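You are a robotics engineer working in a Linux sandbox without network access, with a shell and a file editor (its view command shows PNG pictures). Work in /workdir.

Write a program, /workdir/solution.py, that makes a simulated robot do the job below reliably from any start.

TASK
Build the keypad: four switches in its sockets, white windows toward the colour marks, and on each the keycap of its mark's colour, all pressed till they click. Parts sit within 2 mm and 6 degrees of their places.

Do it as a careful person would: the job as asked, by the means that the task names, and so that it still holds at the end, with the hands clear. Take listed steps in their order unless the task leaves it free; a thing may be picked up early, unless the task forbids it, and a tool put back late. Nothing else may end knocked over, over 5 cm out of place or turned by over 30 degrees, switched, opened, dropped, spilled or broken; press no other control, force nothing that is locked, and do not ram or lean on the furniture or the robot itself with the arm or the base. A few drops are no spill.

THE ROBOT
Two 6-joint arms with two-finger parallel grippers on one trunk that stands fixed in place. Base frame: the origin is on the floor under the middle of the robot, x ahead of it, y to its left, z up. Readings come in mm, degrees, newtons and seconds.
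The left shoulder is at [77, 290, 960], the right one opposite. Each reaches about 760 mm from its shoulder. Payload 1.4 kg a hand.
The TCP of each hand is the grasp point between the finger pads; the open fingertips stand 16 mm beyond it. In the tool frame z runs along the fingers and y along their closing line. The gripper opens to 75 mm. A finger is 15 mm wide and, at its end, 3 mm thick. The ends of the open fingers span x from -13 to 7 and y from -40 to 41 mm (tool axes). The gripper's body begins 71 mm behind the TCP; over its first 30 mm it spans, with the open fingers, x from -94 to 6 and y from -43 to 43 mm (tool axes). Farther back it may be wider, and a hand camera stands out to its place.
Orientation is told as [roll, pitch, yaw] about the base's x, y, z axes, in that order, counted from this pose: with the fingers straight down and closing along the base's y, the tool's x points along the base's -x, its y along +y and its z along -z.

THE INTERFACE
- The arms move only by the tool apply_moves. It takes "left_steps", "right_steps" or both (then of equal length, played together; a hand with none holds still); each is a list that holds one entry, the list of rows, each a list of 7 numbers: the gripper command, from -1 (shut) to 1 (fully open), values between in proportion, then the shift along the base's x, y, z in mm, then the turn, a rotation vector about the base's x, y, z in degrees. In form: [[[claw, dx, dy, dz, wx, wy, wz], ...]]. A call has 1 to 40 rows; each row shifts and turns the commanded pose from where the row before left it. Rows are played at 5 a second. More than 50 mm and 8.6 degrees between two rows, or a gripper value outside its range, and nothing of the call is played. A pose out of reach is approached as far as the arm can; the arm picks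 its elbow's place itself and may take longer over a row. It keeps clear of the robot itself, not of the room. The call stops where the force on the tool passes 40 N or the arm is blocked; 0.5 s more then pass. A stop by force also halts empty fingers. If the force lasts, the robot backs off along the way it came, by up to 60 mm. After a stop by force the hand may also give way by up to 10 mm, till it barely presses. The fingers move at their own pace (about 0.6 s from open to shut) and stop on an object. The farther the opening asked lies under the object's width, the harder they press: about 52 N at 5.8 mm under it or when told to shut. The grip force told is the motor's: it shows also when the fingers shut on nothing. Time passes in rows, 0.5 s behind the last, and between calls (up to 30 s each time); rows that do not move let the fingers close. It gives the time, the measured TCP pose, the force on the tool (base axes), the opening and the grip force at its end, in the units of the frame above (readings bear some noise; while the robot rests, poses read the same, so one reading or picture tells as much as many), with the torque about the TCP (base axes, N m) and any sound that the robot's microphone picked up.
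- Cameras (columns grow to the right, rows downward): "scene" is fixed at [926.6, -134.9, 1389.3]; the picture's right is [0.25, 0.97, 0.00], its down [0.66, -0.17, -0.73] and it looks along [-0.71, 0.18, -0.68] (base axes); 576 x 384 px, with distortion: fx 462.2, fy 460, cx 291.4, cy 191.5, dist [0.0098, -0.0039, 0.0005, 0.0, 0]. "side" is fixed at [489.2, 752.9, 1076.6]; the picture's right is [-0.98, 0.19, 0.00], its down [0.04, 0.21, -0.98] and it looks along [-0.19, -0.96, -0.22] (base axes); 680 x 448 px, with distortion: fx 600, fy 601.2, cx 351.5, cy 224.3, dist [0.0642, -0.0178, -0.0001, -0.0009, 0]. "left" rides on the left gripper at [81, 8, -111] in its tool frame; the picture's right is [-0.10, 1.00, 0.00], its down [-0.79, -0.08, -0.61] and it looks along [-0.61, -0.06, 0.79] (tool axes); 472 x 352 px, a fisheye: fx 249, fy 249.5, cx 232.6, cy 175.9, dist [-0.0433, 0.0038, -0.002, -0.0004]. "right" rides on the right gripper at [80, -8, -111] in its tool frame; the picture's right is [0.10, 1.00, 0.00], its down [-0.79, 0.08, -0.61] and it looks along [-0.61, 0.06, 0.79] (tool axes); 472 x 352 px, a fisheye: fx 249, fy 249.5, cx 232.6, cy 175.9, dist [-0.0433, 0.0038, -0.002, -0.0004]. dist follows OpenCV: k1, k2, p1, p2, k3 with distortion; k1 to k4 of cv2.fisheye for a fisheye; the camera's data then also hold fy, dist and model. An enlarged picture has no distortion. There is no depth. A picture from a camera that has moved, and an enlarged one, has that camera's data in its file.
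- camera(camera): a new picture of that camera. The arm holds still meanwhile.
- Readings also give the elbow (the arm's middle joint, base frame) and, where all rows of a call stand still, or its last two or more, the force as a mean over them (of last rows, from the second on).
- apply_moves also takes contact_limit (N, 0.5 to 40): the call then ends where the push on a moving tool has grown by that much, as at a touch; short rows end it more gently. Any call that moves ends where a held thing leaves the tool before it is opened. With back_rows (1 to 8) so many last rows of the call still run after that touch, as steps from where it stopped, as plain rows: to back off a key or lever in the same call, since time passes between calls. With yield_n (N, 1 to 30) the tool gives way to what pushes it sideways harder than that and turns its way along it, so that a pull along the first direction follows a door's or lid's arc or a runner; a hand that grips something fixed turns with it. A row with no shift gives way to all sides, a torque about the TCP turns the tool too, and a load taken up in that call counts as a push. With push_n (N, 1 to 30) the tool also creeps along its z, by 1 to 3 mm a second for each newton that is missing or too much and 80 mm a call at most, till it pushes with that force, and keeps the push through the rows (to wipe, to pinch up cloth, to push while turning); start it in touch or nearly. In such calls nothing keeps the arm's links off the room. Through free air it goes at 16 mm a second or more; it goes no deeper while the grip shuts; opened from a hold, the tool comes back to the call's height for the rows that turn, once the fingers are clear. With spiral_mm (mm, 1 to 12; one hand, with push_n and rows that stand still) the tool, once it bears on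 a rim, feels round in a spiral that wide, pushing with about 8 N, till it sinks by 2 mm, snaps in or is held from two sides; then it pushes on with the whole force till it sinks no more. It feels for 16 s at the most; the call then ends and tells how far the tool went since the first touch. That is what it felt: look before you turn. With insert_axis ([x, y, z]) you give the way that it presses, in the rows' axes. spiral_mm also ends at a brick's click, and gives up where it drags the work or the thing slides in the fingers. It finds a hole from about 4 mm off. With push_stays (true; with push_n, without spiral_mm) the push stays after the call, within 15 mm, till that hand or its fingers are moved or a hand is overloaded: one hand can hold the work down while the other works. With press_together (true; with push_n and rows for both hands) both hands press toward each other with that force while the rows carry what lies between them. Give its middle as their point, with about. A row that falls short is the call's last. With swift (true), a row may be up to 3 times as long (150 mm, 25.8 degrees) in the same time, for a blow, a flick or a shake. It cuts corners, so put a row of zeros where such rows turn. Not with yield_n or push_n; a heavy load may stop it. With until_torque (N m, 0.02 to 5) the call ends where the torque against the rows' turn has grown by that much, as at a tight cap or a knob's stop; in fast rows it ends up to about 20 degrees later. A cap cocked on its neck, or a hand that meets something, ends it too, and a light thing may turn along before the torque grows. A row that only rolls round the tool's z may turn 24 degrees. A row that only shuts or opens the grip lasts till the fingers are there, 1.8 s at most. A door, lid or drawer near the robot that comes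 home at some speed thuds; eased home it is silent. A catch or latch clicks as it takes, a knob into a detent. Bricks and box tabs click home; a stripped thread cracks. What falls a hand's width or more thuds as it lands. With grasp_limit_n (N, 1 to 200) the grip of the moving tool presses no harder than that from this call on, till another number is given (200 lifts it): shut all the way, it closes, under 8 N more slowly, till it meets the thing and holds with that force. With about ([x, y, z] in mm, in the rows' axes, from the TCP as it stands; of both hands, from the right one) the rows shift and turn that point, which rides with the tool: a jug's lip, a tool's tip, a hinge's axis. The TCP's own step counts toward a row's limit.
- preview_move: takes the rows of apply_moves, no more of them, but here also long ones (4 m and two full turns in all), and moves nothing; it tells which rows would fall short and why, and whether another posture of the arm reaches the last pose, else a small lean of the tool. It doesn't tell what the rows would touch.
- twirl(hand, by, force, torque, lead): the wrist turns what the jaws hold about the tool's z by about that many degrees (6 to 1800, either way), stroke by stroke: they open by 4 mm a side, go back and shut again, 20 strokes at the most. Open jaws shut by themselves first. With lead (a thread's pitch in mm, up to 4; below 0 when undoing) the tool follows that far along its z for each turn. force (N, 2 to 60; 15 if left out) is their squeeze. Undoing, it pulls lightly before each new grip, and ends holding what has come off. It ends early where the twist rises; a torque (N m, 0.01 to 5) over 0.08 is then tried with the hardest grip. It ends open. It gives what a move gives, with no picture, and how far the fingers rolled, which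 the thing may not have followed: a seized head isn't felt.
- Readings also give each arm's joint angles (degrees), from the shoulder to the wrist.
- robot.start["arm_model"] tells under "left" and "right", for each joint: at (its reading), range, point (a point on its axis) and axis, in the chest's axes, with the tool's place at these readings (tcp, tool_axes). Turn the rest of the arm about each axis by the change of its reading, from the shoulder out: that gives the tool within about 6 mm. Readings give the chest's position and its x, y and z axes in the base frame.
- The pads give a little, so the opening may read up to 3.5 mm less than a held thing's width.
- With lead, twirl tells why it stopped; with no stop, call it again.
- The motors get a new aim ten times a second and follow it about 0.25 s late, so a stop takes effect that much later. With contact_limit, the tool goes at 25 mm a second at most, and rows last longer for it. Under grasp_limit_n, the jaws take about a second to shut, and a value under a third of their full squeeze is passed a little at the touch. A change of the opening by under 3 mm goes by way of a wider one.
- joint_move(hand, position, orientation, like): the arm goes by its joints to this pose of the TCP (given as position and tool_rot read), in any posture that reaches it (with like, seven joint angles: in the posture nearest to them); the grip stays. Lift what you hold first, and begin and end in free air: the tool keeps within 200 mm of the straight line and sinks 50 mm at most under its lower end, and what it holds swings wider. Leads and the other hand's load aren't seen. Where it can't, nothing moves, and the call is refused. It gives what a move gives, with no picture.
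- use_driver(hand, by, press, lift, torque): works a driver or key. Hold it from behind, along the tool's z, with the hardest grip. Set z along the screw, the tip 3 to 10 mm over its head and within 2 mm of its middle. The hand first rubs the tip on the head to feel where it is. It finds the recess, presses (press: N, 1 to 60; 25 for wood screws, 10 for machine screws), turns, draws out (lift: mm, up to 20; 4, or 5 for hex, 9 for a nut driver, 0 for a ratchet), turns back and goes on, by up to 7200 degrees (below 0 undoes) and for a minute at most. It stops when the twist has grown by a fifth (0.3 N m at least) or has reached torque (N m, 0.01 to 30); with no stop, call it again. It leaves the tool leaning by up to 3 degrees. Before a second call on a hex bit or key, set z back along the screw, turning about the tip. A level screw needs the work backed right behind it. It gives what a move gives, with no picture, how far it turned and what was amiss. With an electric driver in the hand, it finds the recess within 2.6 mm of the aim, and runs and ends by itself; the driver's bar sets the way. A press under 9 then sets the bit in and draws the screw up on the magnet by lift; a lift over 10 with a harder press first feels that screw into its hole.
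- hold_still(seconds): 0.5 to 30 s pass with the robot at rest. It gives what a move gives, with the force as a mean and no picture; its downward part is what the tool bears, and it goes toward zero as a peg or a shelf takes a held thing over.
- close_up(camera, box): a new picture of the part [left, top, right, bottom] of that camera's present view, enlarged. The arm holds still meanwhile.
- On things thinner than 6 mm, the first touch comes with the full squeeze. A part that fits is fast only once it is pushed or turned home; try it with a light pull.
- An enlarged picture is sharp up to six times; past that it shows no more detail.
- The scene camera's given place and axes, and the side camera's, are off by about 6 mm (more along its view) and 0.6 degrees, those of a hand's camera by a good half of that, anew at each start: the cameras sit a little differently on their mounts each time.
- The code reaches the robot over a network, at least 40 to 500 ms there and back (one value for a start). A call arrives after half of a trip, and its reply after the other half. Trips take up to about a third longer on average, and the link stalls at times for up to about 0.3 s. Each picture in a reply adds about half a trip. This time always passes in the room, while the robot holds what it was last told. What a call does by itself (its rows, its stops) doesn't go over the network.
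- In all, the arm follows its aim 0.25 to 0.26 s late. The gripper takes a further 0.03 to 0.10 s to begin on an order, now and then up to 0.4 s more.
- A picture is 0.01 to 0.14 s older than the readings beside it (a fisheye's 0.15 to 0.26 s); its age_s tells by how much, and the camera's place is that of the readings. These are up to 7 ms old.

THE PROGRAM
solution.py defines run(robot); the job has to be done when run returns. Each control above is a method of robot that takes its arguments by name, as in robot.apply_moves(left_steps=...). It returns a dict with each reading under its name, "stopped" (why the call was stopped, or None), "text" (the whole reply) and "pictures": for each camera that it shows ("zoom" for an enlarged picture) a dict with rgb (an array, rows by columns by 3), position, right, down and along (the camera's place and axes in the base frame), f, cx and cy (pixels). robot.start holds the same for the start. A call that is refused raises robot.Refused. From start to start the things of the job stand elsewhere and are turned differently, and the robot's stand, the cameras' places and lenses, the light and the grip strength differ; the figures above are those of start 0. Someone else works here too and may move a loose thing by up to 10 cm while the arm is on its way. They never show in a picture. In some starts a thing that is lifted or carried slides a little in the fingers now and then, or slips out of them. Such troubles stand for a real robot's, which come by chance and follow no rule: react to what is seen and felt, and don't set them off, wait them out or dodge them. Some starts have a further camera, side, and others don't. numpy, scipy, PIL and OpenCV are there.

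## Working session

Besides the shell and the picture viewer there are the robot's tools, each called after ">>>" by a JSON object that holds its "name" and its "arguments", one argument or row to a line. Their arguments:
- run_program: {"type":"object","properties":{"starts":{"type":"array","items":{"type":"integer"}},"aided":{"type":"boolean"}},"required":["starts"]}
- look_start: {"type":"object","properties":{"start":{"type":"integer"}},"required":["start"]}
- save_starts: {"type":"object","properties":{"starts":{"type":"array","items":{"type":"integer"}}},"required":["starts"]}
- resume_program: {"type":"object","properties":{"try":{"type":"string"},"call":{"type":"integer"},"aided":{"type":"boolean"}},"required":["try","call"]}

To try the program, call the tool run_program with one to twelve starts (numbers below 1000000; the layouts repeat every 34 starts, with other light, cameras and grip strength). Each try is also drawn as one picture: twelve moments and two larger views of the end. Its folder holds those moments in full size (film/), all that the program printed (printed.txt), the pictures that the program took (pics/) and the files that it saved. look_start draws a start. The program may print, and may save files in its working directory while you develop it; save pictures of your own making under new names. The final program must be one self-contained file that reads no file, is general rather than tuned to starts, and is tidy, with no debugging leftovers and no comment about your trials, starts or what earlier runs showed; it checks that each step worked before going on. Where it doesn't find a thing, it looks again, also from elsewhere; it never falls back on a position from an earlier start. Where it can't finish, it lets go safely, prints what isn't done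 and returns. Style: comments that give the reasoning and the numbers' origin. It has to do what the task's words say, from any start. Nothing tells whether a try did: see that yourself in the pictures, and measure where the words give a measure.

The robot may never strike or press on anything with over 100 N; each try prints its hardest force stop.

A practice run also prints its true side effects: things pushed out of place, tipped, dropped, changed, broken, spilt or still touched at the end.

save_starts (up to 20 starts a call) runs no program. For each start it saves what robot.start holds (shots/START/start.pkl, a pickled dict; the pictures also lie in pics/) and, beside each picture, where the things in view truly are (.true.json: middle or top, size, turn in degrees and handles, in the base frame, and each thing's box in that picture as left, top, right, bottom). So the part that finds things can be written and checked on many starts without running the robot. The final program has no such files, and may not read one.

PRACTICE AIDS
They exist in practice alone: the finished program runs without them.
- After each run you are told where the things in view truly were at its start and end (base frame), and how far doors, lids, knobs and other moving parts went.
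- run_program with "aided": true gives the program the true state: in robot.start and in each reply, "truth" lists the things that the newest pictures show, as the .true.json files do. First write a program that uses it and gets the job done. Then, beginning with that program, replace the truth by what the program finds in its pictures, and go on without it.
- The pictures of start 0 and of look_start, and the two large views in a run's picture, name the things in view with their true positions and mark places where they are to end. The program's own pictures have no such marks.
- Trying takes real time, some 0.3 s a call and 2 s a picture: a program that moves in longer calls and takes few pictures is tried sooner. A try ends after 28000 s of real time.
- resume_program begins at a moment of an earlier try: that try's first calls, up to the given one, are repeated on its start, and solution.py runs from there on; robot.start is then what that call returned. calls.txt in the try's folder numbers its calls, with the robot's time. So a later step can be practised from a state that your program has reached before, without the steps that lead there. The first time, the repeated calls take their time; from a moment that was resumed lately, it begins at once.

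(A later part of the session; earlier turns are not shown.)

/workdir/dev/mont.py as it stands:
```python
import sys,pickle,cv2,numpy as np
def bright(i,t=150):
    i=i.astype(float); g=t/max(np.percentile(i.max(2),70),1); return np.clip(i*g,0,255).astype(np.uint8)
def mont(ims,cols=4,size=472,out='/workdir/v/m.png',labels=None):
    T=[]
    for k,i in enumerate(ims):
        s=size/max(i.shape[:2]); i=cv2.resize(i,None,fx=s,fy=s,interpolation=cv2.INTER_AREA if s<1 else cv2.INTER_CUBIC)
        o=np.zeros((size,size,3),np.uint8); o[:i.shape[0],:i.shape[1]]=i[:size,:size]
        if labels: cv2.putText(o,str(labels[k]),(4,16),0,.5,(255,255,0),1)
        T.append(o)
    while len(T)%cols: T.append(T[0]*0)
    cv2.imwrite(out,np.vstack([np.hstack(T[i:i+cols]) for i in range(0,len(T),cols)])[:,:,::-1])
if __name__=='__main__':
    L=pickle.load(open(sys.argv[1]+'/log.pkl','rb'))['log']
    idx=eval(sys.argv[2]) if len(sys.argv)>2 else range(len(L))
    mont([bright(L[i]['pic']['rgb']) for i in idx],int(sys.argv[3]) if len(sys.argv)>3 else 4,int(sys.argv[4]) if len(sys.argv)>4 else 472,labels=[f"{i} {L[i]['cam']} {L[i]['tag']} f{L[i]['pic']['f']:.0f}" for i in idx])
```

```bash
cd /workdir; cat src/6_plan.py; sed -n 1,280p src/7_job.py
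```

```text
# --------------------------------------------------------------------------------- planning
# The wrists turn by less than a circle and the table's far side is reached only with the
# fingers pitched outward. So not every part can go straight from where it lies to its seat:
# some are put down once, turned, and a switch that lies on its side is righted in steps.

PITCHES = (-26, 46)  # beyond these the gripper's body or the camera comes within 20 mm of the table
ROLL = 30            # at this sideways lean, the lower fingertip is at the table when the hand is round a switch
HOVER = 30           # the fingertips then pass well over the top of any part
SLACK = 10           # how much wider than the part the fingers open
EXTRA_STEP = 6       # the cost of putting a part down on the way, in the units of effort()
TRIES = 4            # places tried for a held part before it goes back to where it was taken from


@dataclass
class Step:
    cost: float
    part: Part
    arm: Arm
    grasp: np.ndarray   # the hand's pose in the part's frame
    target: np.ndarray  # where the part is to go
    seat: np.ndarray    # the same in the case's frame, or None for a place on the table
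    tries: int = 0      # at putting the part down


def pitch_of(poses):
    return np.degrees(np.arctan2(poses[..., 2, 0], poses[..., 2, 2]))


def fingertip(pitch, height, depth):
    """The pitched hand's pose with its lowest edge at that height, and the fingers' last mm of this depth centred."""
    rotation = turn(y=-pitch)
    corners = [(-6, 0, 32), (-6, 0, 1.6), (-4.6, 0, 0), (5, 0, 0), (7.8, 0, 1.6), (36, 0, 32)]  # as in finger_shape
    x, _, z = apply(rotation, np.linspace(corners[:-1], corners[1:], 60).reshape(-1, 3)).T
    end = x[z < z.min() + depth]
    return shift(x=-(end.min() + end.max()) / 2, z=height - z.min()) @ rotation


def grasps_for(part):
    """Grasps on two opposite sides; those far from upright serve only to right a part."""
    kind = part.kind
    upright = [fingertip(pitch, kind.tips, kind.waist - kind.tips) for pitch in range(PITCHES[0] + 1, PITCHES[1], 5)]
    lying = [shift(z=kind.middle) @ turn(y=-pitch) @ shift(z=-2 * (kind is SWITCH))
             for pitch in range(PITCHES[1] + 4, 360 + PITCHES[0], 5) if tilt(part.pose) > 15]
    # Far out the hand can't turn to every side, so a switch that lies crosswise is taken by its post and stem.
    # They meet the pads near their lowest corner, or the pitched fingers would stand on the table.
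    endwise = [shift(z=1) @ turn(z=angle) @ turn(x=side) @ shift(2.5, 0, -2) for angle in range(0, 360, 5)
               for side in (90, -90) if kind is SWITCH and 60 < tilt(part.pose) < 120]
    return np.array([turn(z=side) @ grasp for side in (0, 90, 180, 270) for grasp in upright + lying] + endwise)


def effort(arm, hands, bench, heights=None, opening=0):
    """A cost for working at each of these hand poses: for strain, for lean, and for what is in the fingers' way."""
    pitch, roll = pitch_of(hands), np.degrees(np.arcsin(np.clip(hands[..., 2, 1], -1, 1)))
    costs = np.full(pitch.shape, np.inf)
    # A cap on its back must be turned by 75 degrees in one go, so the limits are stretched a little.
    usable = (abs(roll) < ROLL) & (pitch > PITCHES[0] - 5) & (pitch < PITCHES[1] + 5)
    hands, pitch, roll = hands[usable], pitch[usable], roll[usable]
    cost = np.maximum(arm.strain(hands), arm.strain(shift(z=HOVER) @ hands))
    cost += (pitch / np.where(pitch > 0, 30, 15)) ** 2 + (roll / 10) ** 2
    if heights is not None:
        probes = [(x, side * (opening / 2 + y), z) for z in (0, 6, 12, 20) for x in np.linspace(-6, 6 + z, 4)
                  for y in (1, 4.5 + 0.18 * z) for side in (1, -1)]
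        body = [(x, y, z) for x, z in ((-103, 138), (-90, 120), (50, 87), (94, 87)) for y in (-20, 0, 20)]
        reachable = np.isfinite(cost)
        points = apply(hands[reachable], probes + body) - [0, 0, bench.calibration.table]
        at_fingers, at_body = np.split(heights[bench.cells(points)] - points[..., 2], [len(probes)], axis=1)
        # The fingers are steered by sight; camera and body, 150 mm away, need a margin for the hand's lean.
        cost[reachable] += np.clip(at_fingers, 0, 6).sum(1) / 6 + 2 * np.maximum(at_body + 5, 0).max(1)
    costs[usable] = cost
    return costs


def stations(part, bench):
    """Poses in which the part could be put down on the table."""
    kind, up = part.kind, part.pose[2, :3]
    side = 90 * np.round(np.degrees(np.arctan2(up[1], -up[0])) / 90)  # turn(y=tilt) @ turn(z=side) lies as it does
    tilts = [angle for angle in kind.releases if angle < tilt(part.pose) + 10]
    rotations = [kind.resting(0, 0, bench.calibration.table, turn(z=yaw) @ turn(y=angle) @ turn(z=side))
                 for angle in tilts for yaw in range(0, 360, 15 if len(tilts) == 1 else 30)]
    poses = [shift(*spot) @ rotation for spot in bench.free_spots(part) for rotation in rotations]
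    return np.array(poses).reshape(-1, 4, 4)


def resting_place(step, hold, bench):
    """The easiest place to put down a part that is in the hand; failing that, where it was taken from."""
    part, places = step.part, stations(step.part, bench)
    costs = effort(step.arm, places @ inv(hold), bench, bench.heights(part), part.kind.width + SLACK)
    if np.isfinite(costs).any() and step.tries < TRIES:
        return places[(costs + tilt(places) / 10).argmin()]
    return part.pose @ step.grasp @ hold


def plan(part, keys, arms, bench):
    """The first step of the easiest way for the part into one of these keys, or None."""
    kind, grasps = part.kind, grasps_for(part)
    angles = range(0, 360, 90 * len(kind.sides))  # a switch has its window toward the marks; a cap fits four ways
    seats = np.array([shift(x, SOCKET_Y, kind.seat) @ turn(z=angle) for x in keys for angle in angles])
    goals = bench.case @ seats
    heights = bench.heights(part)

    def efforts(poses, heights):  # indexed by pose, arm and grasp; an endwise one is unsteady and a last resort
        costs = np.stack([effort(arm, poses[:, None] @ grasps, bench, heights, kind.width + SLACK) for arm in arms], 1)
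        return costs + 2 * EXTRA_STEP * (abs(grasps[:, 2, 1]) > 0.5)

    # Seating is the finest work, so it counts most. Only across the row is there room for the fingers.
    hands = goals[:, None] @ grasps
    across = abs(hands[..., :3, 1] @ bench.case[:3, 1]) > 0.9
    apt = across & (pitch_of(hands) > PITCHES[0]) & (pitch_of(hands) < PITCHES[1])
    finish = np.where(apt[:, None], 2.5 * efforts(goals, None), np.inf)
    begin = efforts(part.pose[None], heights)[0]
    targets, arrive = goals, finish
    if (begin + finish).min() > EXTRA_STEP:
        between = stations(part, bench)
        touch = efforts(between, heights)
        targets = np.concatenate([goals, between])
        for _ in range(4 if len(between) else 0):  # each round allows one more put-down
            onward = (touch + arrive.min(0)).min((1, 2))
            arrive = np.concatenate([finish, touch + onward[:, None, None] + EXTRA_STEP])
    costs = begin + arrive
    if not np.isfinite(costs.min()):
        return None
    target, arm, grasp = np.unravel_index(costs.argmin(), costs.shape)
    seat = seats[target] if target < len(seats) else None
    return Step(costs.min(), part, arms[arm], grasps[grasp], targets[target], seat)


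# -------------------------------------------------------------------------------------- job

def box_round(point, half, height=0):
    return point + np.array(list(product((-half, half), (-half, half), (-height, height))))


class Job:
    # Middles of wide views, each about 340 mm across, that together cover the arms' reach.
    VIEWS = ((430, 150), (280, 170), (590, 170), (430, -90), (280, -90), (590, -90))
    MORE_VIEWS = ((500, 320), (350, 330), (360, 40), (520, 20), (660, 40), (500, -220), (330, -220))
    # Past these, trying on is unlikely to help.
    SETBACKS = 20  # with no part seated between them
    IMPASSES = 4   # times that no part can be had

    def __init__(self, robot):
        # A picture that shows nothing of use can make a fit's arithmetic fail; that too calls for another try.
        self.troubles = (Setback, robot.Refused, ValueError, cv2.error)
        self.calibration = Calibration()
        self.sounds = []  # what has been heard of latches since the present part was picked up
        self.arms = [Arm(robot, name, self.calibration, self.sounds) for name in ("left", "right")]
        self.bench = Bench(self.calibration)
        self.out = list(self.arms)  # the arms that are not parked
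        self.unprepared = list(self.arms)
        self.case_lost, self.checked = True, False
        self.lost_at = None    # where a part was last seen that has gone missing
        self.search_put_off = False
        self.impasses = 0
        self.step = None       # the step under way
        self.hold = None       # its part's pose in the hand's frame, while it is held
        self.standing = False  # whether that part has been let go in its place, but is not yet known to be home

    @property
    def clicked(self):
        return self.sounds[-1:] == ["snap"]

    def use(self, arm):
        for other in self.out:
            if other is not arm:
                other.park()
        self.out = [arm]
        return arm

    def wanted(self):
        """The kinds of part still to be seated, each with its socket's place along the row."""
        done = [(part.kind, part.pose[0, 3]) for part in self.bench.seated]
        pairs = [(SWITCH, x) for x in KEY_X] + [(CAPS[hue], x) for hue, x in zip(self.bench.marks or HUES, KEY_X)]
        return [pair for pair in pairs if pair not in done]

    # ---- finding things

    def wide_views(self, first=None):
        """Wide pictures of the table, each with its arm; later rounds look from other sides."""
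        self.bench.fresh[:] = False
        for swing, middles in ((0, self.VIEWS), (45, self.MORE_VIEWS + self.VIEWS), (-45, self.VIEWS)):
            for x, y in ([] if first is None else [first]) + list(middles):
                target = np.array([x, y, self.calibration.table])
                arm = self.arms[0 if y > 30 else 1]
                pose = arm.viewpoint(target, 300, swing)
                if pose is not None:
                    self.use(arm).travel(pose)
                    arm.set_opening(75)
                    yield arm, arm.look(box_round(target, 150))

    def see_case(self, arm, reach, seat=None):
        """Measure the case afresh, where it lies within reach of its known place; a reach of 0 follows it closely."""
        bench, solids = self.bench, self.bench.keypad()
        if seat is None:
            points = apply(bench.case, ring(44 + reach / 2, 20 + reach / 2, 0))
        else:  # the key with its neighbours' marks, and what is above it
            points = np.vstack([np.clip(ring(28, 20, 0, x=seat[0, 3], y=2), -44, 44), [seat[0, 3], SOCKET_Y, 22]])
            points = np.vstack([apply(bench.case, points), apply(arm.pose, ring(10, 10, 6))])
        picture = arm.look(points)
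        others = [pair for part in bench.loose if bench.on_case(place(part.pose)) for pair in part.shape()]
        if self.hold is not None:
            others += placed(self.step.part.kind.solids, arm.pose @ self.hold)
        if reach:
            start = picture.slide(solids[1:], [bench.case], reach, others)[0][1]
            seen = picture.fit(solids, bench.case, [10, 10, 10, 3, 3, 8], others, start,
                               reaches=(16, 12, 8, 6, 4, 3, 2, 2))
        else:
            seen = picture.fit(solids, bench.case, [2, 2, 1, 0.4, 0.4, 1], others, reaches=(16, 10, 6, 4, 3, 2, 2))
        # Twisted caps and glare on the case spoil its outline; then the marks alone have to bear the fit out.
        marks = [solid for solid in bench.case_solids if solid.colour in HUES]
        others += placed([solid for solid in solids if solid not in marks], seen.pose)
        self.case_lost = (seen.share < 0.63
                          and picture.fit(marks, seen.pose, [0.05] * 6, others, reaches=(2,)).share < 0.85)
        if self.case_lost and not reach:
            return self.see_case(arm, 10, seat)
        if self.case_lost:
            raise Setback("the case is not where it was")
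        bench.case = seen.pose
        return picture, seen

    def calibrate(self, arm, seen):
        """Learn from a view of the case. That shifts the hand's believed pose, the case's, and the table's height."""
        relative, table = inv(arm.pose) @ seen.pose, self.calibration.table
        self.calibration.learn(arm, seen)
        self.bench.case = arm.pose @ relative
        for part in self.bench.loose:
            part.pose = shift(z=self.calibration.table - table) @ part.pose

    def find_case(self):
        bench = self.bench
        for arm, picture in self.wide_views(None if bench.marks is None else place(bench.case)[:2]):
            guess = bench.spot_case(picture)
            if guess is None:
                continue
            patches = np.array([apply(guess, ring(3, 2, 0, x=x, y=MARK_Y)) for x in KEY_X])
            features = colour_features(picture.sample(picture.project(patches)).mean(1))
            marks = [min(HUES, key=lambda hue: mismatch(feature, hue)) for feature in features]
            if len(set(marks)) < 4 or marks != (bench.marks or marks):
                continue
            bench.case, bench.case_solids = guess, case_shape(marks)
            try:
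                seen = self.see_case(arm, 8)[1]
            except Setback:
                continue
            self.calibration.loosen_case(100)
            self.calibrate(arm, seen)
            bench.marks = marks
            bench.footholds += list(apply(bench.case, ring(45, 20, 0))[:, :2])
            return
        raise Setback("the case is nowhere to be seen")

    def prepare(self, arm):
        """Get to know an arm: where its camera sits, its colour cast, and how it errs in several postures."""
        tints = []
        for swing in (0, 50, -50):
            pose = arm.viewpoint(place(self.bench.case), 190, swing)
            if pose is not None:
                self.use(arm).travel(pose)
                arm.set_opening(50)
                if arm.mount_share < 0.9:
                    arm.find_fingertips()
                picture, seen = self.see_case(arm, 25)
                tints.append(picture.tint)
                self.calibrate(arm, seen)
        if not arm.mount_share:
            raise Setback(f"the {arm.name} camera does not make out its fingertips")
        arm.tint = np.median(tints or [arm.tint], axis=0)
        self.unprepared.remove(arm)

    def examine(self, kind, pose):
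        """Go and look closely at something that may be a part. Returns its pose, or None."""
        for arm in sorted(self.arms, key=lambda arm: norm(place(pose) - arm.joints.foot)):
            view = arm.viewpoint(place(pose), 190)
            if view is not None:
                self.use(arm).travel(view)
                arm.set_opening(75)
                if self.bench.on_case(place(pose)):
                    self.see_case(arm, 25)
                pose, merit = self.bench.identify(arm.look(box_round(place(pose), 30, 6)), kind, place(pose)[:2], 20)
                return pose if merit > LIKELY else None
        return None

    def survey(self):
        """Look over the table till all parts that are still wanted have been found."""
        bench = self.bench
        kinds = [kind for kind, _ in self.wanted()]

        def missing():
            found = [part.kind for part in bench.loose]
            return [kind for kind in dict.fromkeys(kinds) if kinds.count(kind) > found.count(kind)]

        def new(kind, spot):
            return kind in missing() and not bench.taken(kind, spot)

        def add(kind, pose):
            if new(kind, place(pose)[:2]):
                bench.loose.append(Part(kind, pose))
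                bench.footholds.append(place(pose)[:2])

        if not missing() or self.search_put_off:
            return
        doubtful = []
        for count, (arm, picture) in enumerate(self.wide_views(self.lost_at), 1):
            for kind in missing():
                for spot in bench.spot_parts(picture, kind):
                    if new(kind, spot) and norm(spot - place(picture.pose)[:2]) < 350:
                        close = arm.look(box_round(np.r_[spot, self.calibration.table + 8], 22))
                        pose, merit = bench.identify(close, kind, spot, 8)
                        # From afar, an upright cap can pass for one on its back, and a mark for a cap.
                        if merit > SURE and tilt(pose) < 15 and not bench.on_case(place(pose)):
                            add(kind, pose)
                        elif merit > LIKELY:
                            doubtful.append((merit, kind, pose))
            bench.chart(picture)
            # What is doubtful waits till other views have had their chance to settle it.
            doubtful.sort(key=lambda entry: entry[0])
            while doubtful and count >= 3:
                merit, kind, pose = doubtful.pop()
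                spot = place(pose)[:2]
                if new(kind, spot) and (merit > SURE or all(norm(decoy - spot) > 15 for decoy in bench.decoys)):
                    pose = self.examine(kind, pose)
                    if pose is None:
                        bench.decoys.append(spot)
                    else:
                        add(kind, pose)
            if not missing():
                return
        bench.decoys.clear()
        self.search_put_off = True  # till the parts that were found are out of the way
        print("Not found:", ", ".join(kind.name for kind in missing()))

    def see_part(self, arm, part, reach, turned=False):
        """Measure a loose part afresh. If it is not there, it is struck from the list."""
        bench, kind = self.bench, part.kind
        picture = arm.look(box_round(place(part.pose), 10 + reach, 6))
        others = bench.scene(part)
        lean = 0.6 if tilt(part.pose) < 5 else 3
        expected = part.pose if lean > 1 else shift(*place(part.pose)) @ turn(z=heading(part.pose))
        # Where a lying switch has its window often can't be seen, and does not matter till it is upright.
        guesses = [expected @ turn(z=side) for side in (kind.sides if turned and tilt(expected) < 50 else (0,))]
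        starts = [picture.slide(kind.solids, guesses, reach, others)[0][1]] + [expected] * (not turned)
        seen = max((picture.fit(kind.solids, shift(*place(expected) - place(start)) @ start,
                                [reach, reach, 1 + reach / 5, lean, lean, 4], others, start) for start in starts),
                   key=lambda fit: fit.share)
        # Between the fingers it is in shadow, but can't have gone far; from higher up more is asked.
        pose = seen.pose
        if seen.share <= (0.45 if reach < 5 else 0.7):
            other, merit = bench.identify(picture, kind, place(part.pose)[:2], reach, part)
            pose = other if merit > LIKELY else seen.pose if seen.share > 0.6 else None
        if pose is not None and not bench.taken(kind, place(pose)[:2], part):
            part.pose = pose
            return
        bench.loose.remove(part)
        self.lost_at = place(part.pose)[:2]
        bench.decoys.append(self.lost_at)
        raise Setback(f"the {kind.name} is not where it was")

    def see_held(self, picture, others=(), fresh=False):
        """Measure the held part's pose in the hand, and tell whether it was made out."""
        arm, solids = self.step.arm, self.step.part.kind.solids
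        expected = arm.pose @ self.hold

        def shifted(guess, slack):
            return picture.fit(solids, guess, [2, 2, 0.5] + [slack] * 3, others, axes=picture.pose)

        # The fingers hide too much of it to tell its distance well, so that is kept unless it has slid.
        seen = picture.fit(solids, expected, [0.7, 0.7, 0.15, 1, 1, 1], others, axes=picture.pose)
        if fresh or seen.share < 0.6 or norm(place(seen.pose) - place(expected)) > 0.8:
            fits = [shifted(seen.pose, 1.5), shifted(picture.slide(solids, [expected], 6, others)[0][1], 1.5)]
            seen = max(fits + [seen] * (not fresh), key=lambda fit: fit.share)
        if seen.share < 0.55:
            swings = [arm.pose @ turn(y=angle) @ self.hold for angle in (-8, 8, -16, 16, -25, 25, -35, 35)]
            fits = [shifted(guess, 4) for _, guess in picture.slide(solids, swings, 6, others)[:4]]
            turned = max(fits, key=lambda fit: fit.share)
            seen = turned if turned.share > seen.share + 0.1 else seen
        if seen.share > 0.45:
            self.hold = inv(arm.pose) @ seen.pose
        return seen.share > 0.45

    # ---- handling parts

    def close_in(self, arm, kind, locate, tolerance=1.2):
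        """Bring the open fingers down round a part and shut them. locate() measures afresh where the hand is to be."""
        arm.stroke(shift(z=14) @ locate())
        miss = gap(arm.pose, locate(4))
        for _ in range(4):
            arm.stroke(nudge(arm.pose, miss * [0.6, 0.6, 1, 0.6, 0.6, 0.6]))
            miss = gap(arm.pose, locate(3))
            if norm(miss[:2]) < 1.8 and abs(miss[2]) < tolerance:
                break
            arm.rise(12)
            miss[2] = 0.6 * miss[2] - 12
        else:
            raise Setback(f"the fingers do not get round the {kind.name}")
        arm.grip()
        if not arm.holds(kind):
            raise Setback(f"the fingers shut to {arm.opening:.1f} mm on the {kind.name}")

    def pick(self):
        arm, part, kind, grasp = self.use(self.step.arm), self.step.part, self.step.part.kind, self.step.grasp

        def locate(reach=14):
            before = part.pose
            self.see_part(arm, part, reach, turned=reach > 5)
            change = gap(before, part.pose)
            if norm(change[:2]) > 15 or norm(change[3:]) > 12:
```

```bash
cd /workdir; sed -n 281,571p src/7_job.py
```

```text
                raise Setback(f"the {kind.name} lies otherwise than it did")
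            return part.pose @ grasp

        arm.travel(shift(z=HOVER) @ part.pose @ grasp)
        arm.set_opening(kind.width + SLACK)
        self.close_in(arm, kind, locate, 1.2 if tilt(part.pose) < 15 else 2)  # a lying part offers more height to hold
        # The pads have squared the part and brought it midway between them.
        hold = inv(arm.pose) @ part.pose
        hold[1, 3] = 0
        closing = hold[:3, abs(hold[1, :3]).argmax()]
        self.hold = nudge(hold, np.r_[0, 0, 0, np.degrees(np.cross(closing, [0, np.sign(closing[1]), 0]))])
        self.bench.loose.remove(part)
        self.sounds.clear()
        arm.rise(HOVER, rest=2)
        self.see_held(arm.look(box_round(place(arm.pose @ self.hold), 13, 6)), self.bench.scene(), fresh=True)

    def let_go(self, pose):
        """Leave the held part where it stands, at this pose, and lift the fingers clear of it."""
        arm, part = self.step.arm, self.step.part
        arm.set_opening(part.kind.width + SLACK - 3)
        part.pose, self.hold = pose, None
        self.bench.loose.append(part)
        arm.rise(HOVER, rest=2)

    def put_down(self, target):
        arm, part = self.step.arm, self.step.part
        self.step.tries += 1
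        arm.travel(shift(z=HOVER) @ target @ inv(self.hold))
        picture = arm.look(np.vstack([box_round(place(target), 28), box_round(place(arm.pose), 10)]))
        self.see_held(picture)
        picture.fingers += placed(part.kind.solids, arm.pose @ self.hold)
        bare, visible = self.bench.chart(picture)
        near = norm(self.bench.grid - place(target)[:2], axis=-1) < 16
        if (near & visible & ~bare).sum() > 0.25 * near.sum() and self.step.tries <= TRIES:
            self.bench.bare[near], self.bench.clutter[near] = False, True
            raise Setback(f"something lies where the {part.kind.name} was to be put down")
        arm.stroke(shift(z=6) @ target @ inv(self.hold))
        # The table has taken the part when the hand no longer follows its aim; friction alone makes 2 mm of lag.
        lags = [place(arm.pose)[2]]
        while lags[-1] < min(lags) + 3 and len(lags) < 12:
            arm.rise(-2)
            lags.append(place(arm.pose)[2] + 2 * len(lags))
        arm.rise(2)  # a switch stands on little, and tips if it is let go under load
        self.let_go(shift(*place(arm.pose @ self.hold)[:2] - place(target)[:2]) @ target)
        self.see_part(arm, part, 14)

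    def insert(self):
        """Lower the held part into its place and let go of it there."""
        arm, kind, seat, bench = self.step.arm, self.step.part.kind, self.step.seat, self.bench
        rim = kind.rim - kind.seat

        def measure(reach, hemmed_in=False):
            picture, seen = self.see_case(arm, reach, seat)
            if not self.see_held(picture, placed(bench.keypad(), bench.case)) and not hemmed_in:
                raise Setback(f"the {kind.name} is not made out between the fingers")
            miss = gap(arm.pose @ self.hold, bench.case @ seat)
            if reach:
                self.calibrate(arm, seen)
            return miss

        def check_hold():
            # Fingertips that reach over 4 mm below a switch's flange meet the case before it has entered.
            hand = seat @ inv(self.hold)
            if (arm.lowest(hand) < -4 or not PITCHES[0] - 4 < pitch_of(hand) < PITCHES[1] + 4
                    or arm.margin(np.array([bench.case, shift(z=26) @ bench.case]) @ hand).min() < 0.1):
                raise Setback(f"the {kind.name} has shifted in the fingers too far to be seated")

        def lower(miss, height, gain):
            check_hold()
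            step = miss * [gain, gain, 1, 0.7, 0.7, 0.7] + [0, 0, height, 0, 0, 0]
            arm.stroke(nudge(arm.pose @ self.hold, step) @ inv(self.hold))

        check_hold()
        arm.travel(bench.case @ shift(z=26) @ seat @ inv(self.hold))
        miss = measure(12)
        for _ in range(3):  # a large error is put right while still well above
            lower(miss, 17, 1)
            miss = measure(0)
            if norm(miss[:2]) < 2 and norm(miss[3:]) < 2:
                break
            arm.rise(9)
            miss[2] -= 9
        # Each stroke's miss is part chance, so only a share of it is made up in the next. The last
        # look is from 9.5 mm, just clear of the case for a switch's post and of its neighbours for a cap.
        lower(miss, 9.5, 0.6)
        miss = measure(0, hemmed_in=True)
        along = arm.pose[:3, 0] * [1, 1, 0]  # the camera judges distance least well, so later tries probe along it
        for probe in (0, 0, 0, 1, -1.5, 2, -2):
            lower(miss * [0.5, 0.5, 1, 1, 1, 1] + np.r_[probe * along, 0, 0, 0], -1, 1)
            if self.clicked:
                break
            miss = measure(0, hemmed_in=True)
            entered = -miss[2] < rim - 1.3 and norm(miss[:2]) < 2.5
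            grounded = arm.lowest(inv(bench.case) @ arm.pose) < 2.2 and norm(miss[:2]) < 1  # it will drop in
            if entered or grounded:
                break
            arm.rise(11 - miss[2])
            miss[2] -= 10
        else:
            raise Setback(f"the {kind.name} does not go in")
        arm.rise(2)  # let go under load, a cap is flicked round on its stem
        self.standing = True
        self.let_go(bench.case @ seat)

    def over_key(self, hands, costs=0):
        """Of these hand poses, given in the case's frame, go over the one that is easiest for either arm."""
        poses = self.bench.case @ hands
        costs = np.array([costs + effort(arm, poses, self.bench) + 3 * (arm not in self.out)
                          + np.array([norm(gap(arm.pose, pose)[3:]) for pose in poses]) / 60 for arm in self.arms])
        if not np.isfinite(costs.min()):
            raise Setback("neither arm reaches the key")
        arm, hand = np.unravel_index(costs.argmin(), costs.shape)
        self.use(self.arms[arm]).travel(shift(z=HOVER - 8) @ poses[hand])
        return self.arms[arm], hands[hand]

    def straighten(self, kind, seat):
        """Turn a cap straight on its stem, by shutting the fingers on it square with the case."""
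        grasps = seat @ grasps_for(Part(kind, seat))
        arm, hand = self.over_key(grasps[abs(grasps[:, 1, 1]) > 0.9])

        def locate(reach=10):
            self.see_case(arm, reach if reach > 5 else 0, seat)
            return self.bench.case @ hand

        arm.set_opening(kind.width + SLACK)
        self.close_in(arm, kind, locate)
        arm.set_opening(kind.width + SLACK - 3)
        arm.rise(HOVER)
        self.sounds.append("pop")  # heard or not, that may have loosened it or a neighbour

    def inspect(self, part, seat, latched):
        """Bring a hand over a part in its seat, and see that it stands there and is straight.

        Returns the arm, the pose in which it can press the part, and how high that stands.
        """
        bench, kind = self.bench, part.kind
        hands = np.array([shift(*place(seat)) @ turn(z=yaw) @ fingertip(pitch, kind.points[:, 2].max(), 1)
                          for yaw in range(0, 360, 15) for pitch in range(0, PITCHES[1], 5)])
        for last in (False, False, True):
            # The wrist is so soft that the hand pushes along the line from it to the fingertips. That is
            # plumb at 12 degrees of pitch; at 40 the case or the fingers slide away.
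            arm, hand = self.over_key(hands, ((pitch_of(hands) - 12) / 10) ** 2)
            arm.set_opening(45)
            picture, _ = self.see_case(arm, 10, seat)
            home, others = bench.case @ seat, bench.scene(part)
            seen = picture.fit(kind.solids, shift(z=0.5) @ home, [0.7, 0.7, 2, 2, 2, 3], others,
                               reaches=(12, 8, 6, 4, 3, 2, 2))
            error = gap(home, seen.pose)
            if seen.share > 0.55:
                there = norm(error[:2]) < 2 and norm(error[3:5]) < 7 and error[2] < kind.rim - kind.seat - 0.8
            else:  # a latched part must not be pulled at for a poor picture: the keypad would come up with it
                there = latched and picture.slide(kind.solids, [home], 1, others)[0][0] > 0
            if not there:
                (bench.seated if part in bench.seated else bench.loose).remove(part)
                bench.loose.append(Part(kind, seen.pose))
                self.standing = False
                self.see_part(arm, bench.loose[-1], 14)
                raise Setback(f"the {kind.name} is not in its place")
            if kind is SWITCH or seen.share < 0.55 or abs(error[5]) < 3.5 or last:  # the task allows 6 degrees
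                return arm, hand, error[2]
            self.straighten(kind, seat)

    def push(self, arm, hand, newtons, till_click):
        """Press down with the shut fingertips, and come up again."""
        arm.set_opening(0)
        arm.stroke(self.bench.case @ shift(z=4) @ hand)
        start, idle, sunk, step = place(arm.pose), arm.force[2], 0, 3
        while (arm.force[2] - idle < newtons and sunk < 8 + 1.3 * newtons and not (till_click and self.clicked)
               and norm((place(arm.pose) - start)[:2]) < 3.5):  # fingers that skate would slip off the part
            before = arm.force[2]
            arm.rise(-step, stride=3)
            sunk += step
            if arm.force[2] - before > 6:  # a stiff posture: keep short of the 40 N at which the arm stops
                step = 1
        arm.rise(sunk + HOVER - 12)
        self.calibration.loosen_case(1)

    def press(self):
        """Press the part that has been let go in its place till it clicks."""
        part, seat = self.step.part, self.step.seat
        arm, hand, height = self.inspect(part, seat, "snap" in self.sounds)
        for newtons in (22, 28, 32):  # a latch takes under 10 N, the joints' friction up to 15 N more
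            if not self.clicked:
                self.push(arm, hand, newtons, till_click=True)
            if not self.clicked:
                arm, hand, height = self.inspect(part, seat, "snap" in self.sounds)
        self.standing = False
        # Unlatched, a part stands 1.3 mm high; so one that a firm press has left flush is home, heard or not.
        if not self.clicked and height > 0.6:
            raise Setback(f"the {part.kind.name} does not latch")
        self.bench.loose.remove(part)
        self.bench.seated.append(Part(part.kind, seat))

    def clear_hands(self):
        """After a setback: put down what is held, but never lift a part that has latched."""
        if self.hold is None:
            for arm in self.out:
                if 2 < arm.opening and arm.claw < -0.9:
                    arm.set_opening(arm.opening + SLACK)
            return
        arm, part = self.step.arm, self.step.part
        arm.set_opening(0)
        over_seat = self.step.seat is not None and self.bench.on_case(place(arm.pose))
        if over_seat and ("snap" in self.sounds or not arm.holds(part.kind)):  # latched, or it may have dropped in
            self.standing = True
            self.let_go(self.bench.case @ self.step.seat)
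        elif arm.holds(part.kind):
            self.put_down(resting_place(self.step, self.hold, self.bench))
        else:
            self.hold, self.lost_at = None, place(arm.pose)[:2]

    # ---- the whole job

    def next_step(self):
        """The easiest step for any part whose turn it is: all switches come before the caps."""
        wanted = self.wanted()
        wanted = [pair for pair in wanted if pair[0] is SWITCH] or wanted
        steps = [plan(part, [x for kind, x in wanted if kind is part.kind], self.arms, self.bench)
                 for part in self.bench.loose if any(kind is part.kind for kind, _ in wanted)]
        steps = [step for step in steps if step]
        if not steps:
            self.bench.loose.clear()  # so that they are looked for anew
            self.search_put_off = False
            self.impasses += 1
            raise Setback("no part that is wanted lies within reach")
        return min(steps, key=lambda step: step.cost)

    def check(self):
        """Seating a cap can twist its neighbour off the latch, and that one stays down.

        So each key is looked at and pressed once more, till a round passes in which no latch is heard.
        """
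        caps = sorted((part for part in self.bench.seated if part.kind is not SWITCH), key=lambda cap: cap.pose[0, 3])
        for _ in range(4):
            self.sounds.clear()
            for cap in caps:
                arm, hand, _ = self.inspect(cap, cap.pose, True)
                self.push(arm, hand, 25, till_click=False)
            if not self.sounds:
                self.checked = True
                return

    def build(self):
        if self.case_lost:
            self.find_case()
        for arm in sorted(self.unprepared, key=lambda arm: arm not in self.out):
            self.prepare(arm)
        if self.standing:
            self.press()
        while self.wanted():
            self.survey()
            self.step = self.next_step()
            self.pick()
            if self.step.seat is None:
                self.put_down(self.step.target)
            else:
                self.insert()
                self.press()
        self.check()

    def attempt(self, *actions):
        try:
            for action in actions:
                action()
            return True
        except self.troubles as trouble:
            print("Setback:", trouble)
            for arm in self.out:
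                arm.mishaps.append((arm.pose, 1))
            return False

    def work(self):
        setbacks, best = 0, 0
        while setbacks < self.SETBACKS and self.impasses < self.IMPASSES:
            if self.attempt(self.clear_hands, self.build):
                break
            setbacks = 1 + setbacks * (len(self.bench.seated) <= best)
            best = max(best, len(self.bench.seated))
        any(self.attempt(self.clear_hands) for _ in range(4))
        for arm in self.out:
            self.attempt(arm.park)
        if self.wanted():
            print("Not seated:", ", ".join(kind.name for kind, _ in self.wanted()))
        elif not self.checked:
            print("All parts are in place, but not all keycaps are known to be latched and straight.")
        else:
            print("All four switches and keycaps are home.")


def run(robot):
    Job(robot).work()
```

```bash
cd /workdir/runs/037_start3415; ls; cat printed.txt; wc -l calls.txt; ls pics | wc -l; ls film; tail -60 calls.txt | cut -c1-260
```

```text
calls.txt
film
film.png
pics
printed.txt
solution.py
Setback: the fingers do not get round the switch
Setback: the blue keycap is not where it was
Setback: the fingers do not get round the blue keycap
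Setback: the blue keycap is not where it was
Setback: the blue keycap is not where it was
Setback: the blue keycap is not where it was
Setback: the blue keycap is not where it was
Setback: the blue keycap is not where it was
Setback: the blue keycap is not where it was
Setback: the blue keycap is not where it was
Setback: the blue keycap is not where it was
Setback: the blue keycap is not where it was
Setback: the blue keycap is not where it was
Setback: the blue keycap is not where it was
Setback: the blue keycap is not where it was
Setback: the blue keycap is not where it was
Setback: the blue keycap is not where it was
Setback: the blue keycap is not where it was
Setback: the blue keycap is not where it was
Setback: the blue keycap is not where it was
Setback: the blue keycap is not where it was
Not seated: blue keycap
889 calls.txt
606
00_0s.png
01_57s.png
02_113s.png
03_169s.png
04_274s.png
05_432s.png
06_667s.png
07_873s.png
08_1078s.png
09_1260s.png
10_1552s.png
11_1840s.png
830 1719.8 s close_up
831 1722.7 s apply_moves
832 1723.2 s close_up
833 1725.9 s apply_moves
834 1726.3 s close_up
835 1728.2 s apply_moves
836 1731.0 s apply_moves
837 1731.5 s close_up
838 1733.4 s apply_moves
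839 1736.2 s apply_moves
840 1736.7 s close_up
841 1738.7 s apply_moves
842 1741.5 s apply_moves
843 1742.0 s close_up
844 1746.8 s apply_moves
845 1749.0 s apply_moves
846 1751.0 s apply_moves
847 1751.5 s close_up
848 1752.3 s close_up
849 1757.8 s apply_moves
850 1760.2 s apply_moves
851 1763.0 s apply_moves
852 1763.5 s close_up
853 1766.4 s apply_moves
854 1766.9 s close_up
855 1769.8 s apply_moves
856 1770.3 s close_up
857 1772.2 s apply_moves
858 1775.0 s apply_moves
859 1775.5 s close_up
860 1777.4 s apply_moves
861 1780.1 s apply_moves
862 1780.6 s close_up
863 1782.5 s apply_moves
864 1785.3 s apply_moves
865 1785.8 s close_up
866 1789.7 s apply_moves
867 1791.9 s apply_moves
868 1793.8 s apply_moves
869 1794.3 s close_up
870 1795.1 s close_up
871 1800.7 s apply_moves
872 1803.1 s apply_moves
873 1805.7 s apply_moves
874 1806.2 s close_up
875 1809.1 s apply_moves
876 1809.7 s close_up
877 1812.6 s apply_moves
878 1813.1 s close_up
879 1814.9 s apply_moves
880 1817.7 s apply_moves
881 1818.2 s close_up
882 1820.1 s apply_moves
883 1823.0 s apply_moves
884 1823.5 s close_up
885 1825.4 s apply_moves
886 1828.2 s apply_moves
887 1828.7 s close_up
888 1838.2 s apply_moves
889 1840.2 s apply_moves
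```

```bash
cd /workdir/runs/037_start68023; ls; cat printed.txt; wc -l calls.txt; grep -n -i "left the tool" calls.txt | cut -c1-400; ls pics | wc -l; ls film
```

```text
calls.txt
film
film.png
pics
printed.txt
solution.py
Setback: the right arm stopped: stopped in row 31 (right hand): the held thing left the tool; the commanded pose is now the measured one
Setback: the yellow keycap is not where it was
Not found: yellow keycap
Setback: no part that is wanted lies within reach
Not found: yellow keycap
Setback: no part that is wanted lies within reach
Not found: yellow keycap
Setback: no part that is wanted lies within reach
Not found: yellow keycap
Setback: no part that is wanted lies within reach
Not seated: yellow keycap
907 calls.txt
470
00_0s.png
01_54s.png
02_104s.png
03_174s.png
04_279s.png
05_446s.png
06_616s.png
07_802s.png
08_988s.png
09_1226s.png
10_1510s.png
11_1807s.png
```

```bash
cd /workdir/runs/037_start3415; ls pics | tail -60; cat /workdir/dev/lib.py; cat /workdir/dev/ov.py; cat /workdir/dev/trace.py; cat /workdir/dev/rec.py; cat /workdir/dev/build.py
```

```text
871_zoom.json
871_zoom.png
873_zoom.json
873_zoom.png
875_zoom.json
875_zoom.png
878_zoom.json
878_zoom.png
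881_zoom.json
881_zoom.png
884_zoom.json
884_zoom.png
888_zoom.json
888_zoom.png
889_zoom.json
889_zoom.png
893_zoom.json
893_zoom.png
896_zoom.json
896_zoom.png
898_zoom.json
898_zoom.png
901_zoom.json
901_zoom.png
904_zoom.json
904_zoom.png
907_zoom.json
907_zoom.png
911_zoom.json
911_zoom.png
912_zoom.json
912_zoom.png
916_zoom.json
916_zoom.png
918_zoom.json
918_zoom.png
920_zoom.json
920_zoom.png
923_zoom.json
923_zoom.png
926_zoom.json
926_zoom.png
929_zoom.json
929_zoom.png
933_zoom.json
933_zoom.png
934_zoom.json
934_zoom.png
938_zoom.json
938_zoom.png
940_zoom.json
940_zoom.png
942_zoom.json
942_zoom.png
946_zoom.json
946_zoom.png
949_zoom.json
949_zoom.png
952_zoom.json
952_zoom.png
import glob,pickle,sys
for _f in sorted(glob.glob('/workdir/src/[0-9]*.py')): exec(compile(open(_f).read(),_f,'exec'))
np.set_printoptions(precision=2,suppress=True,linewidth=170)
from mont import mont,bright
lay=pickle.load(open('/workdir/dev/lay.pkl','rb'))
def start(s): return pickle.load(open(f'/workdir/shots/{s}/start.pkl','rb'))
def draw(p,items,k=1.,others=()):
    im=np.clip(p.image*[170,125,110],0,255).astype(np.uint8); im=cv2.resize(im,None,fx=k,fy=k,interpolation=cv2.INTER_CUBIC)
    for i,(solids,pose) in enumerate(items):
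        oth=[q for j,(a,b) in enumerate(items) if j!=i for q in placed(a,b)]+list(others)
        P,N,F=p.outline(solids,pose,oth)
        if not len(P): continue
        uv=p.project(P); off,w=p.edges(uv,N,F,2)
        for u,r,ww in zip(uv,off,w): cv2.circle(im,tuple(np.round((u+.5)*k-.5).astype(int)),int(k>1.5),(0,255,255) if abs(r)<1.2 and ww>.15 else (255,0,255),-1)
    return im
import json,os,time
KINDS={k.name:k for k in [SWITCH]+list(CAPS.values())}
class Look:
    def __init__(s,d,f,truth): s.__dict__.update(d); s.f=f; s.truth=truth
    @property
    def pic(s):
        d=json.load(open(s.f[:-4]+'.json')); d['rgb']=cv2.imread(s.f)[:,:,::-1]
        return Picture(d,s.pose@s.mount,placed(finger_shape(s.opening),s.pose),s.tint)
    def bench(s):
        c=Calibration(); c.state[-2]=s.table+18; b=Bench(c); b.case=s.case; b.marks=list(HUES); b.case_solids=case_shape(HUES)
        b.seated=[Part(KINDS[n],p) for n,p in s.seated]; b.loose=[Part(KINDS[n],p) for n,p in s.loose]; return b
    def true(s,name,at):
        c=[t for t in s.truth or [] if t['name'].endswith(name) and 'centre' in t]
        return min(c,key=lambda t:norm(np.array(t['centre'])-at[:3])) if c else None
def looks(run):
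    run=glob.glob('/workdir/runs/%s'%run)[0]; L=pickle.load(open(run+'/looks.pkl','rb')); R=pickle.load(open(run+'/rec.pkl','rb'))['calls']
    F=sorted(glob.glob(run+'/pics/*zoom.png'),key=lambda f:int(os.path.basename(f).split('_')[0])); F=F[len(F)-len(L):]
    return {l['n']:Look(l,f,R[l['n']-1][2].get('truth')) for l,f in zip(L,F)}
def fv(x): return ' '.join('%.1f'%v for v in x)
"""ov.py [cN] [sN] run:pat,pat ... : montage of overlays"""
import sys,glob,cv2,os
from mont import mont
a=sys.argv[1:]; cols=5; size=360
if a[0].startswith('c'): cols=int(a[0][1:]); a=a[1:]
if a[0].startswith('s'): size=int(a[0][1:]); a=a[1:]
F=[]
for x in a:
    r,ps=x.split(':'); r=r.replace('/','_start')
    for p in ps.split(','):
        n=p.rstrip('abcdefghijklmnopqrstuvwxyz'); F+=sorted(glob.glob('/workdir/runs/%s/o%s_%s*.jpg'%(r,n.zfill(3),p[len(n):])))
mont([cv2.imread(f)[:,:,::-1] for f in F],min(cols,len(F)),size,labels=[f.split('start')[-1].replace('/o',':')[:-4] for f in F])
def _wrap(cls,name,after=None,before=None):
    f=getattr(cls,name)
    def g(self,*a,**k):
        if before: before(self,*a,**k)
        r=f(self,*a,**k)
        if after: after(r,self,*a,**k)
        return r
    setattr(cls,name,g)
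def _v(x): return ' '.join('%.1f'%v for v in x)
def _p(M): return '(%.0f %.0f %.1f h%.0f t%.0f)'%(*place(M),heading(M),tilt(M))
_fits=[]; _J=[None]; _pics=[]
_wrap(Job,'__init__',lambda r,j,robot:_J.__setitem__(0,j))
def _fit(r,p,solids,expected,slack,others=(),*a,**k): _fits.append((p,solids,r,others)); del _fits[:-30]
_wrap(Picture,'fit',_fit)
def _lk(r,a,points):
    j=_J[0]; b=j.bench
    _pics.append(dict(n=_N[0],arm=a.name,pose=a.pose,mount=a.mount,opening=a.opening,tint=a.tint,hold=j.hold,case=b.case,table=j.calibration.table,
      part=j.step and (j.step.part.kind.name,j.step.part.pose),seat=j.step and j.step.seat,seated=[(p.kind.name,p.pose) for p in b.seated],loose=[(p.kind.name,p.pose) for p in b.loose]))
_wrap(Arm,'look',_lk)
def _best(tag,n=1,pose=None):
    F=[f for f in _fits if f[0] is _fits[-1][0]] if _fits else []
    if pose is not None: F=[f for f in F if np.allclose(f[2].pose,pose,atol=1e-4)] or F
    if not F: return -1
    p,so,r,oth=F[-1]
    overlay(p,[(so,r.pose)],tag,oth)
    return r.share
_c=[None]; _m={}
_wrap(Arm,'find_fingertips',lambda r,a:dbg('fingertips',a.name,'%.2f'%max(f[2].share for f in _fits[-4:]),_v(gap(_m[a.name],a.mount))),lambda a:_m.setdefault(a.name,a.mount))
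_wrap(Bench,'spot_case',lambda r,b,p:dbg('spot_case',r is not None and _p(r)))
def _idb(*a,**k): _fits.clear()
_wrap(Bench,'identify',lambda r,b,p,kind,spot,*a:dbg('identify',kind.name,_v(spot),r[0] is not None and _p(r[0]),'%.2f'%_best('id',pose=r[0]),'merit %.2f'%r[1]),_idb)
def _scb(j,arm,reach,key=None): _c[0]=j.bench.case
def _sc(r,j,arm,reach,key=None):
    s=_best('case')
    if reach or s<.75: dbg('case',arm.name,'%.2f'%s,_v(gap(_c[0],j.bench.case)))
_wrap(Job,'see_case',_sc,_scb)
def _spb(j,arm,part,reach,**k): _c[0]=part.pose
_wrap(Job,'see_part',lambda r,j,arm,part,reach,**k:dbg(' part','%.2f'%_best('part',pose=part.pose),_v(gap(_c[0],part.pose)),'| miss',_v(gap(arm.pose,part.pose@j.step.grasp)[:3])),_spb)
def _shb(j,p,o=(),**k): _c[0]=j.hold
def _sh(r,j,p,o=(),**k):
    s=j.step; r=s.arm.pose@j.hold; e=gap(s.target if s.seat is None else j.bench.case@s.seat,r); R=j.bench.case[:3,:3]
    dbg(' held','%.2f'%_best('held',pose=r),_v(gap(_c[0],j.hold)),'| at',_v(np.r_[e[:3]@R,e[3:]@R]) if norm(e[:2])<15 else '','F%.0f'%s.arm.force[2])
_wrap(Job,'see_held',_sh,_shb)
def _ns(r,j):
    H=r.part.pose@r.grasp; H2=r.target@r.grasp
    dbg('STEP',r.part.kind.name,_p(r.part.pose),r.arm.name,'pitch %.0f>%.0f'%(pitch_of(H),pitch_of(H2)),'table' if r.seat is None else 'key%.0f'%(r.seat[0,3]/19.05+1.5),_p(r.target),'cost %.1f'%r.cost,'t%.0f'%r.arm.reply['clock'])
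_wrap(Job,'next_step',_ns)
_wrap(Arm,'set_opening',lambda r,a,mm:mm==0 and a.opening>3 and dbg(' grip',a.opening))
def _seat(tag):
    j=_J[0]; F=[f for f in _fits if f[0] is _fits[-1][0]]; part,seat=_I[0]; R=j.bench.case[:3,:3]; e=gap(j.bench.case@seat,F[-1][2].pose)
    dbg(' seat',part.kind.name,tag,'%.2f'%_best('seat'),_v(np.r_[e[:3]@R,e[3:]@R]),j.out[0].name,'p%.0f'%pitch_of(j.out[0].pose))
_I=[None]
_wrap(Job,'inspect',lambda r,j,part,seat,latched:_seat('clicked' if latched else 'open'),lambda j,part,seat,latched:_I.__setitem__(0,(part,seat)))
_wrap(Job,'straighten',None,lambda j,*a:(_seat('twisted'),dbg('STRAIGHTEN')))
_wrap(Job,'check',None,lambda j:dbg('CHECK'))
_wrap(Job,'examine',lambda r,j,kind,pose:dbg('EXAMINE',kind.name,_p(pose),r is not None and _p(r)))
_T=[]
_wrap(Job,'push',lambda r,j,arm,hand,n,**k:dbg(' push F%.0f'%max(f for f,p in _T),'drift %.1f'%max(norm((p-_T[1][1])[:2]) for f,p in _T[1:-1]),'steps',len(_T)-3),lambda *a,**k:_T.clear())
_wrap(Arm,'take',lambda r,a,reply:_T.append((a.force[2],place(a.reading))))
def _prs(r,j): dbg('SEATED',j.step.part.kind.name,'Fmax %.0f'%_F[0]); _F[0]=0
_wrap(Job,'press',_prs)
_F=[0]
def _tk(r,a,reply): _F[0]=max(_F[0],a.force[2])
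_wrap(Arm,'take',_tk)
def _sb(s,m): Exception.__init__(s,m); dbg('SETBACK',m,'%.2f'%_best('fail'))
Setback.__init__=_sb
_run=run
def run(robot):
    r=Rec(robot); t0=time.time()
    try: _run(r)
    except Exception: dbg(traceback.format_exc()); print('CRASH')
    finally:
        r.save(); pickle.dump(_pics,open('looks.pkl','wb')); dbg('END',[k.name for k,_ in _J[0].wanted()],'cpu %.0f real %.0f'%(time.process_time(),time.time()-t0))
# ---- development wrapper (never part of the final program)
import pickle, time, traceback
np.set_printoptions(precision=2,suppress=True,linewidth=170)
_dbg=open('dbg.txt','w'); _N=[0]
def dbg(*a): print('[%d]'%_N[0],*a,file=_dbg,flush=True)
def _strip(r):
    r=dict(r); r['pictures']={k:{a:b for a,b in p.items() if a!='rgb'} for k,p in (r.get('pictures') or {}).items()}; return r
class Rec:
    def __init__(s,robot): s._r=robot; s.start=robot.start; s.Refused=robot.Refused; s.calls=[]
    def __getattr__(s,n):
        def call(**k):
            r=getattr(s._r,n)(**k); _N[0]+=1; s.calls.append((n,k,_strip(r)))
            if r.get('stopped'): dbg('STOP',r['stopped'])
            if r.get('heard'): dbg('HEARD',r['heard'])
            return r
        return call
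    def save(s): pickle.dump(dict(start=s.start,calls=s.calls),open('rec.pkl','wb'))
def overlay(p,items,tag='',others=()):
    im=np.clip(p.image*[170,125,110],0,255).astype(np.uint8)
    for i,(solids,pose) in enumerate(items):
        oth=[q for j,(a,b) in enumerate(items) if j!=i for q in placed(a,b)]+list(others)
        P,N,F=p.outline(solids,pose,oth)
        if not len(P): continue
        uv=p.project(P); off,w=p.edges(uv,N,F,2)
        for u,r,ww in zip(uv,off,w): cv2.circle(im,tuple(np.round(u).astype(int)),0,(0,255,255) if abs(r)<1.2 and ww>.15 else (255,0,255),-1)
    cv2.imwrite('o%03d_%s.jpg'%(_N[0],tag),im[:,:,::-1],[1,92])
"""build.py [extra files]: concatenates src modules (+ extras) into solution.py"""
import sys,glob,os
src=sorted(glob.glob('/workdir/src/[0-9]*.py'))
t=''.join(open(f).read() for f in src)+''.join('\n'+open('/workdir/dev/'+f).read() for f in sys.argv[1:])
compile(t,'solution.py','exec'); open('/workdir/solution.py','w').write(t.rstrip('\n')+'\n')
print(len(t.splitlines()),'lines')
```

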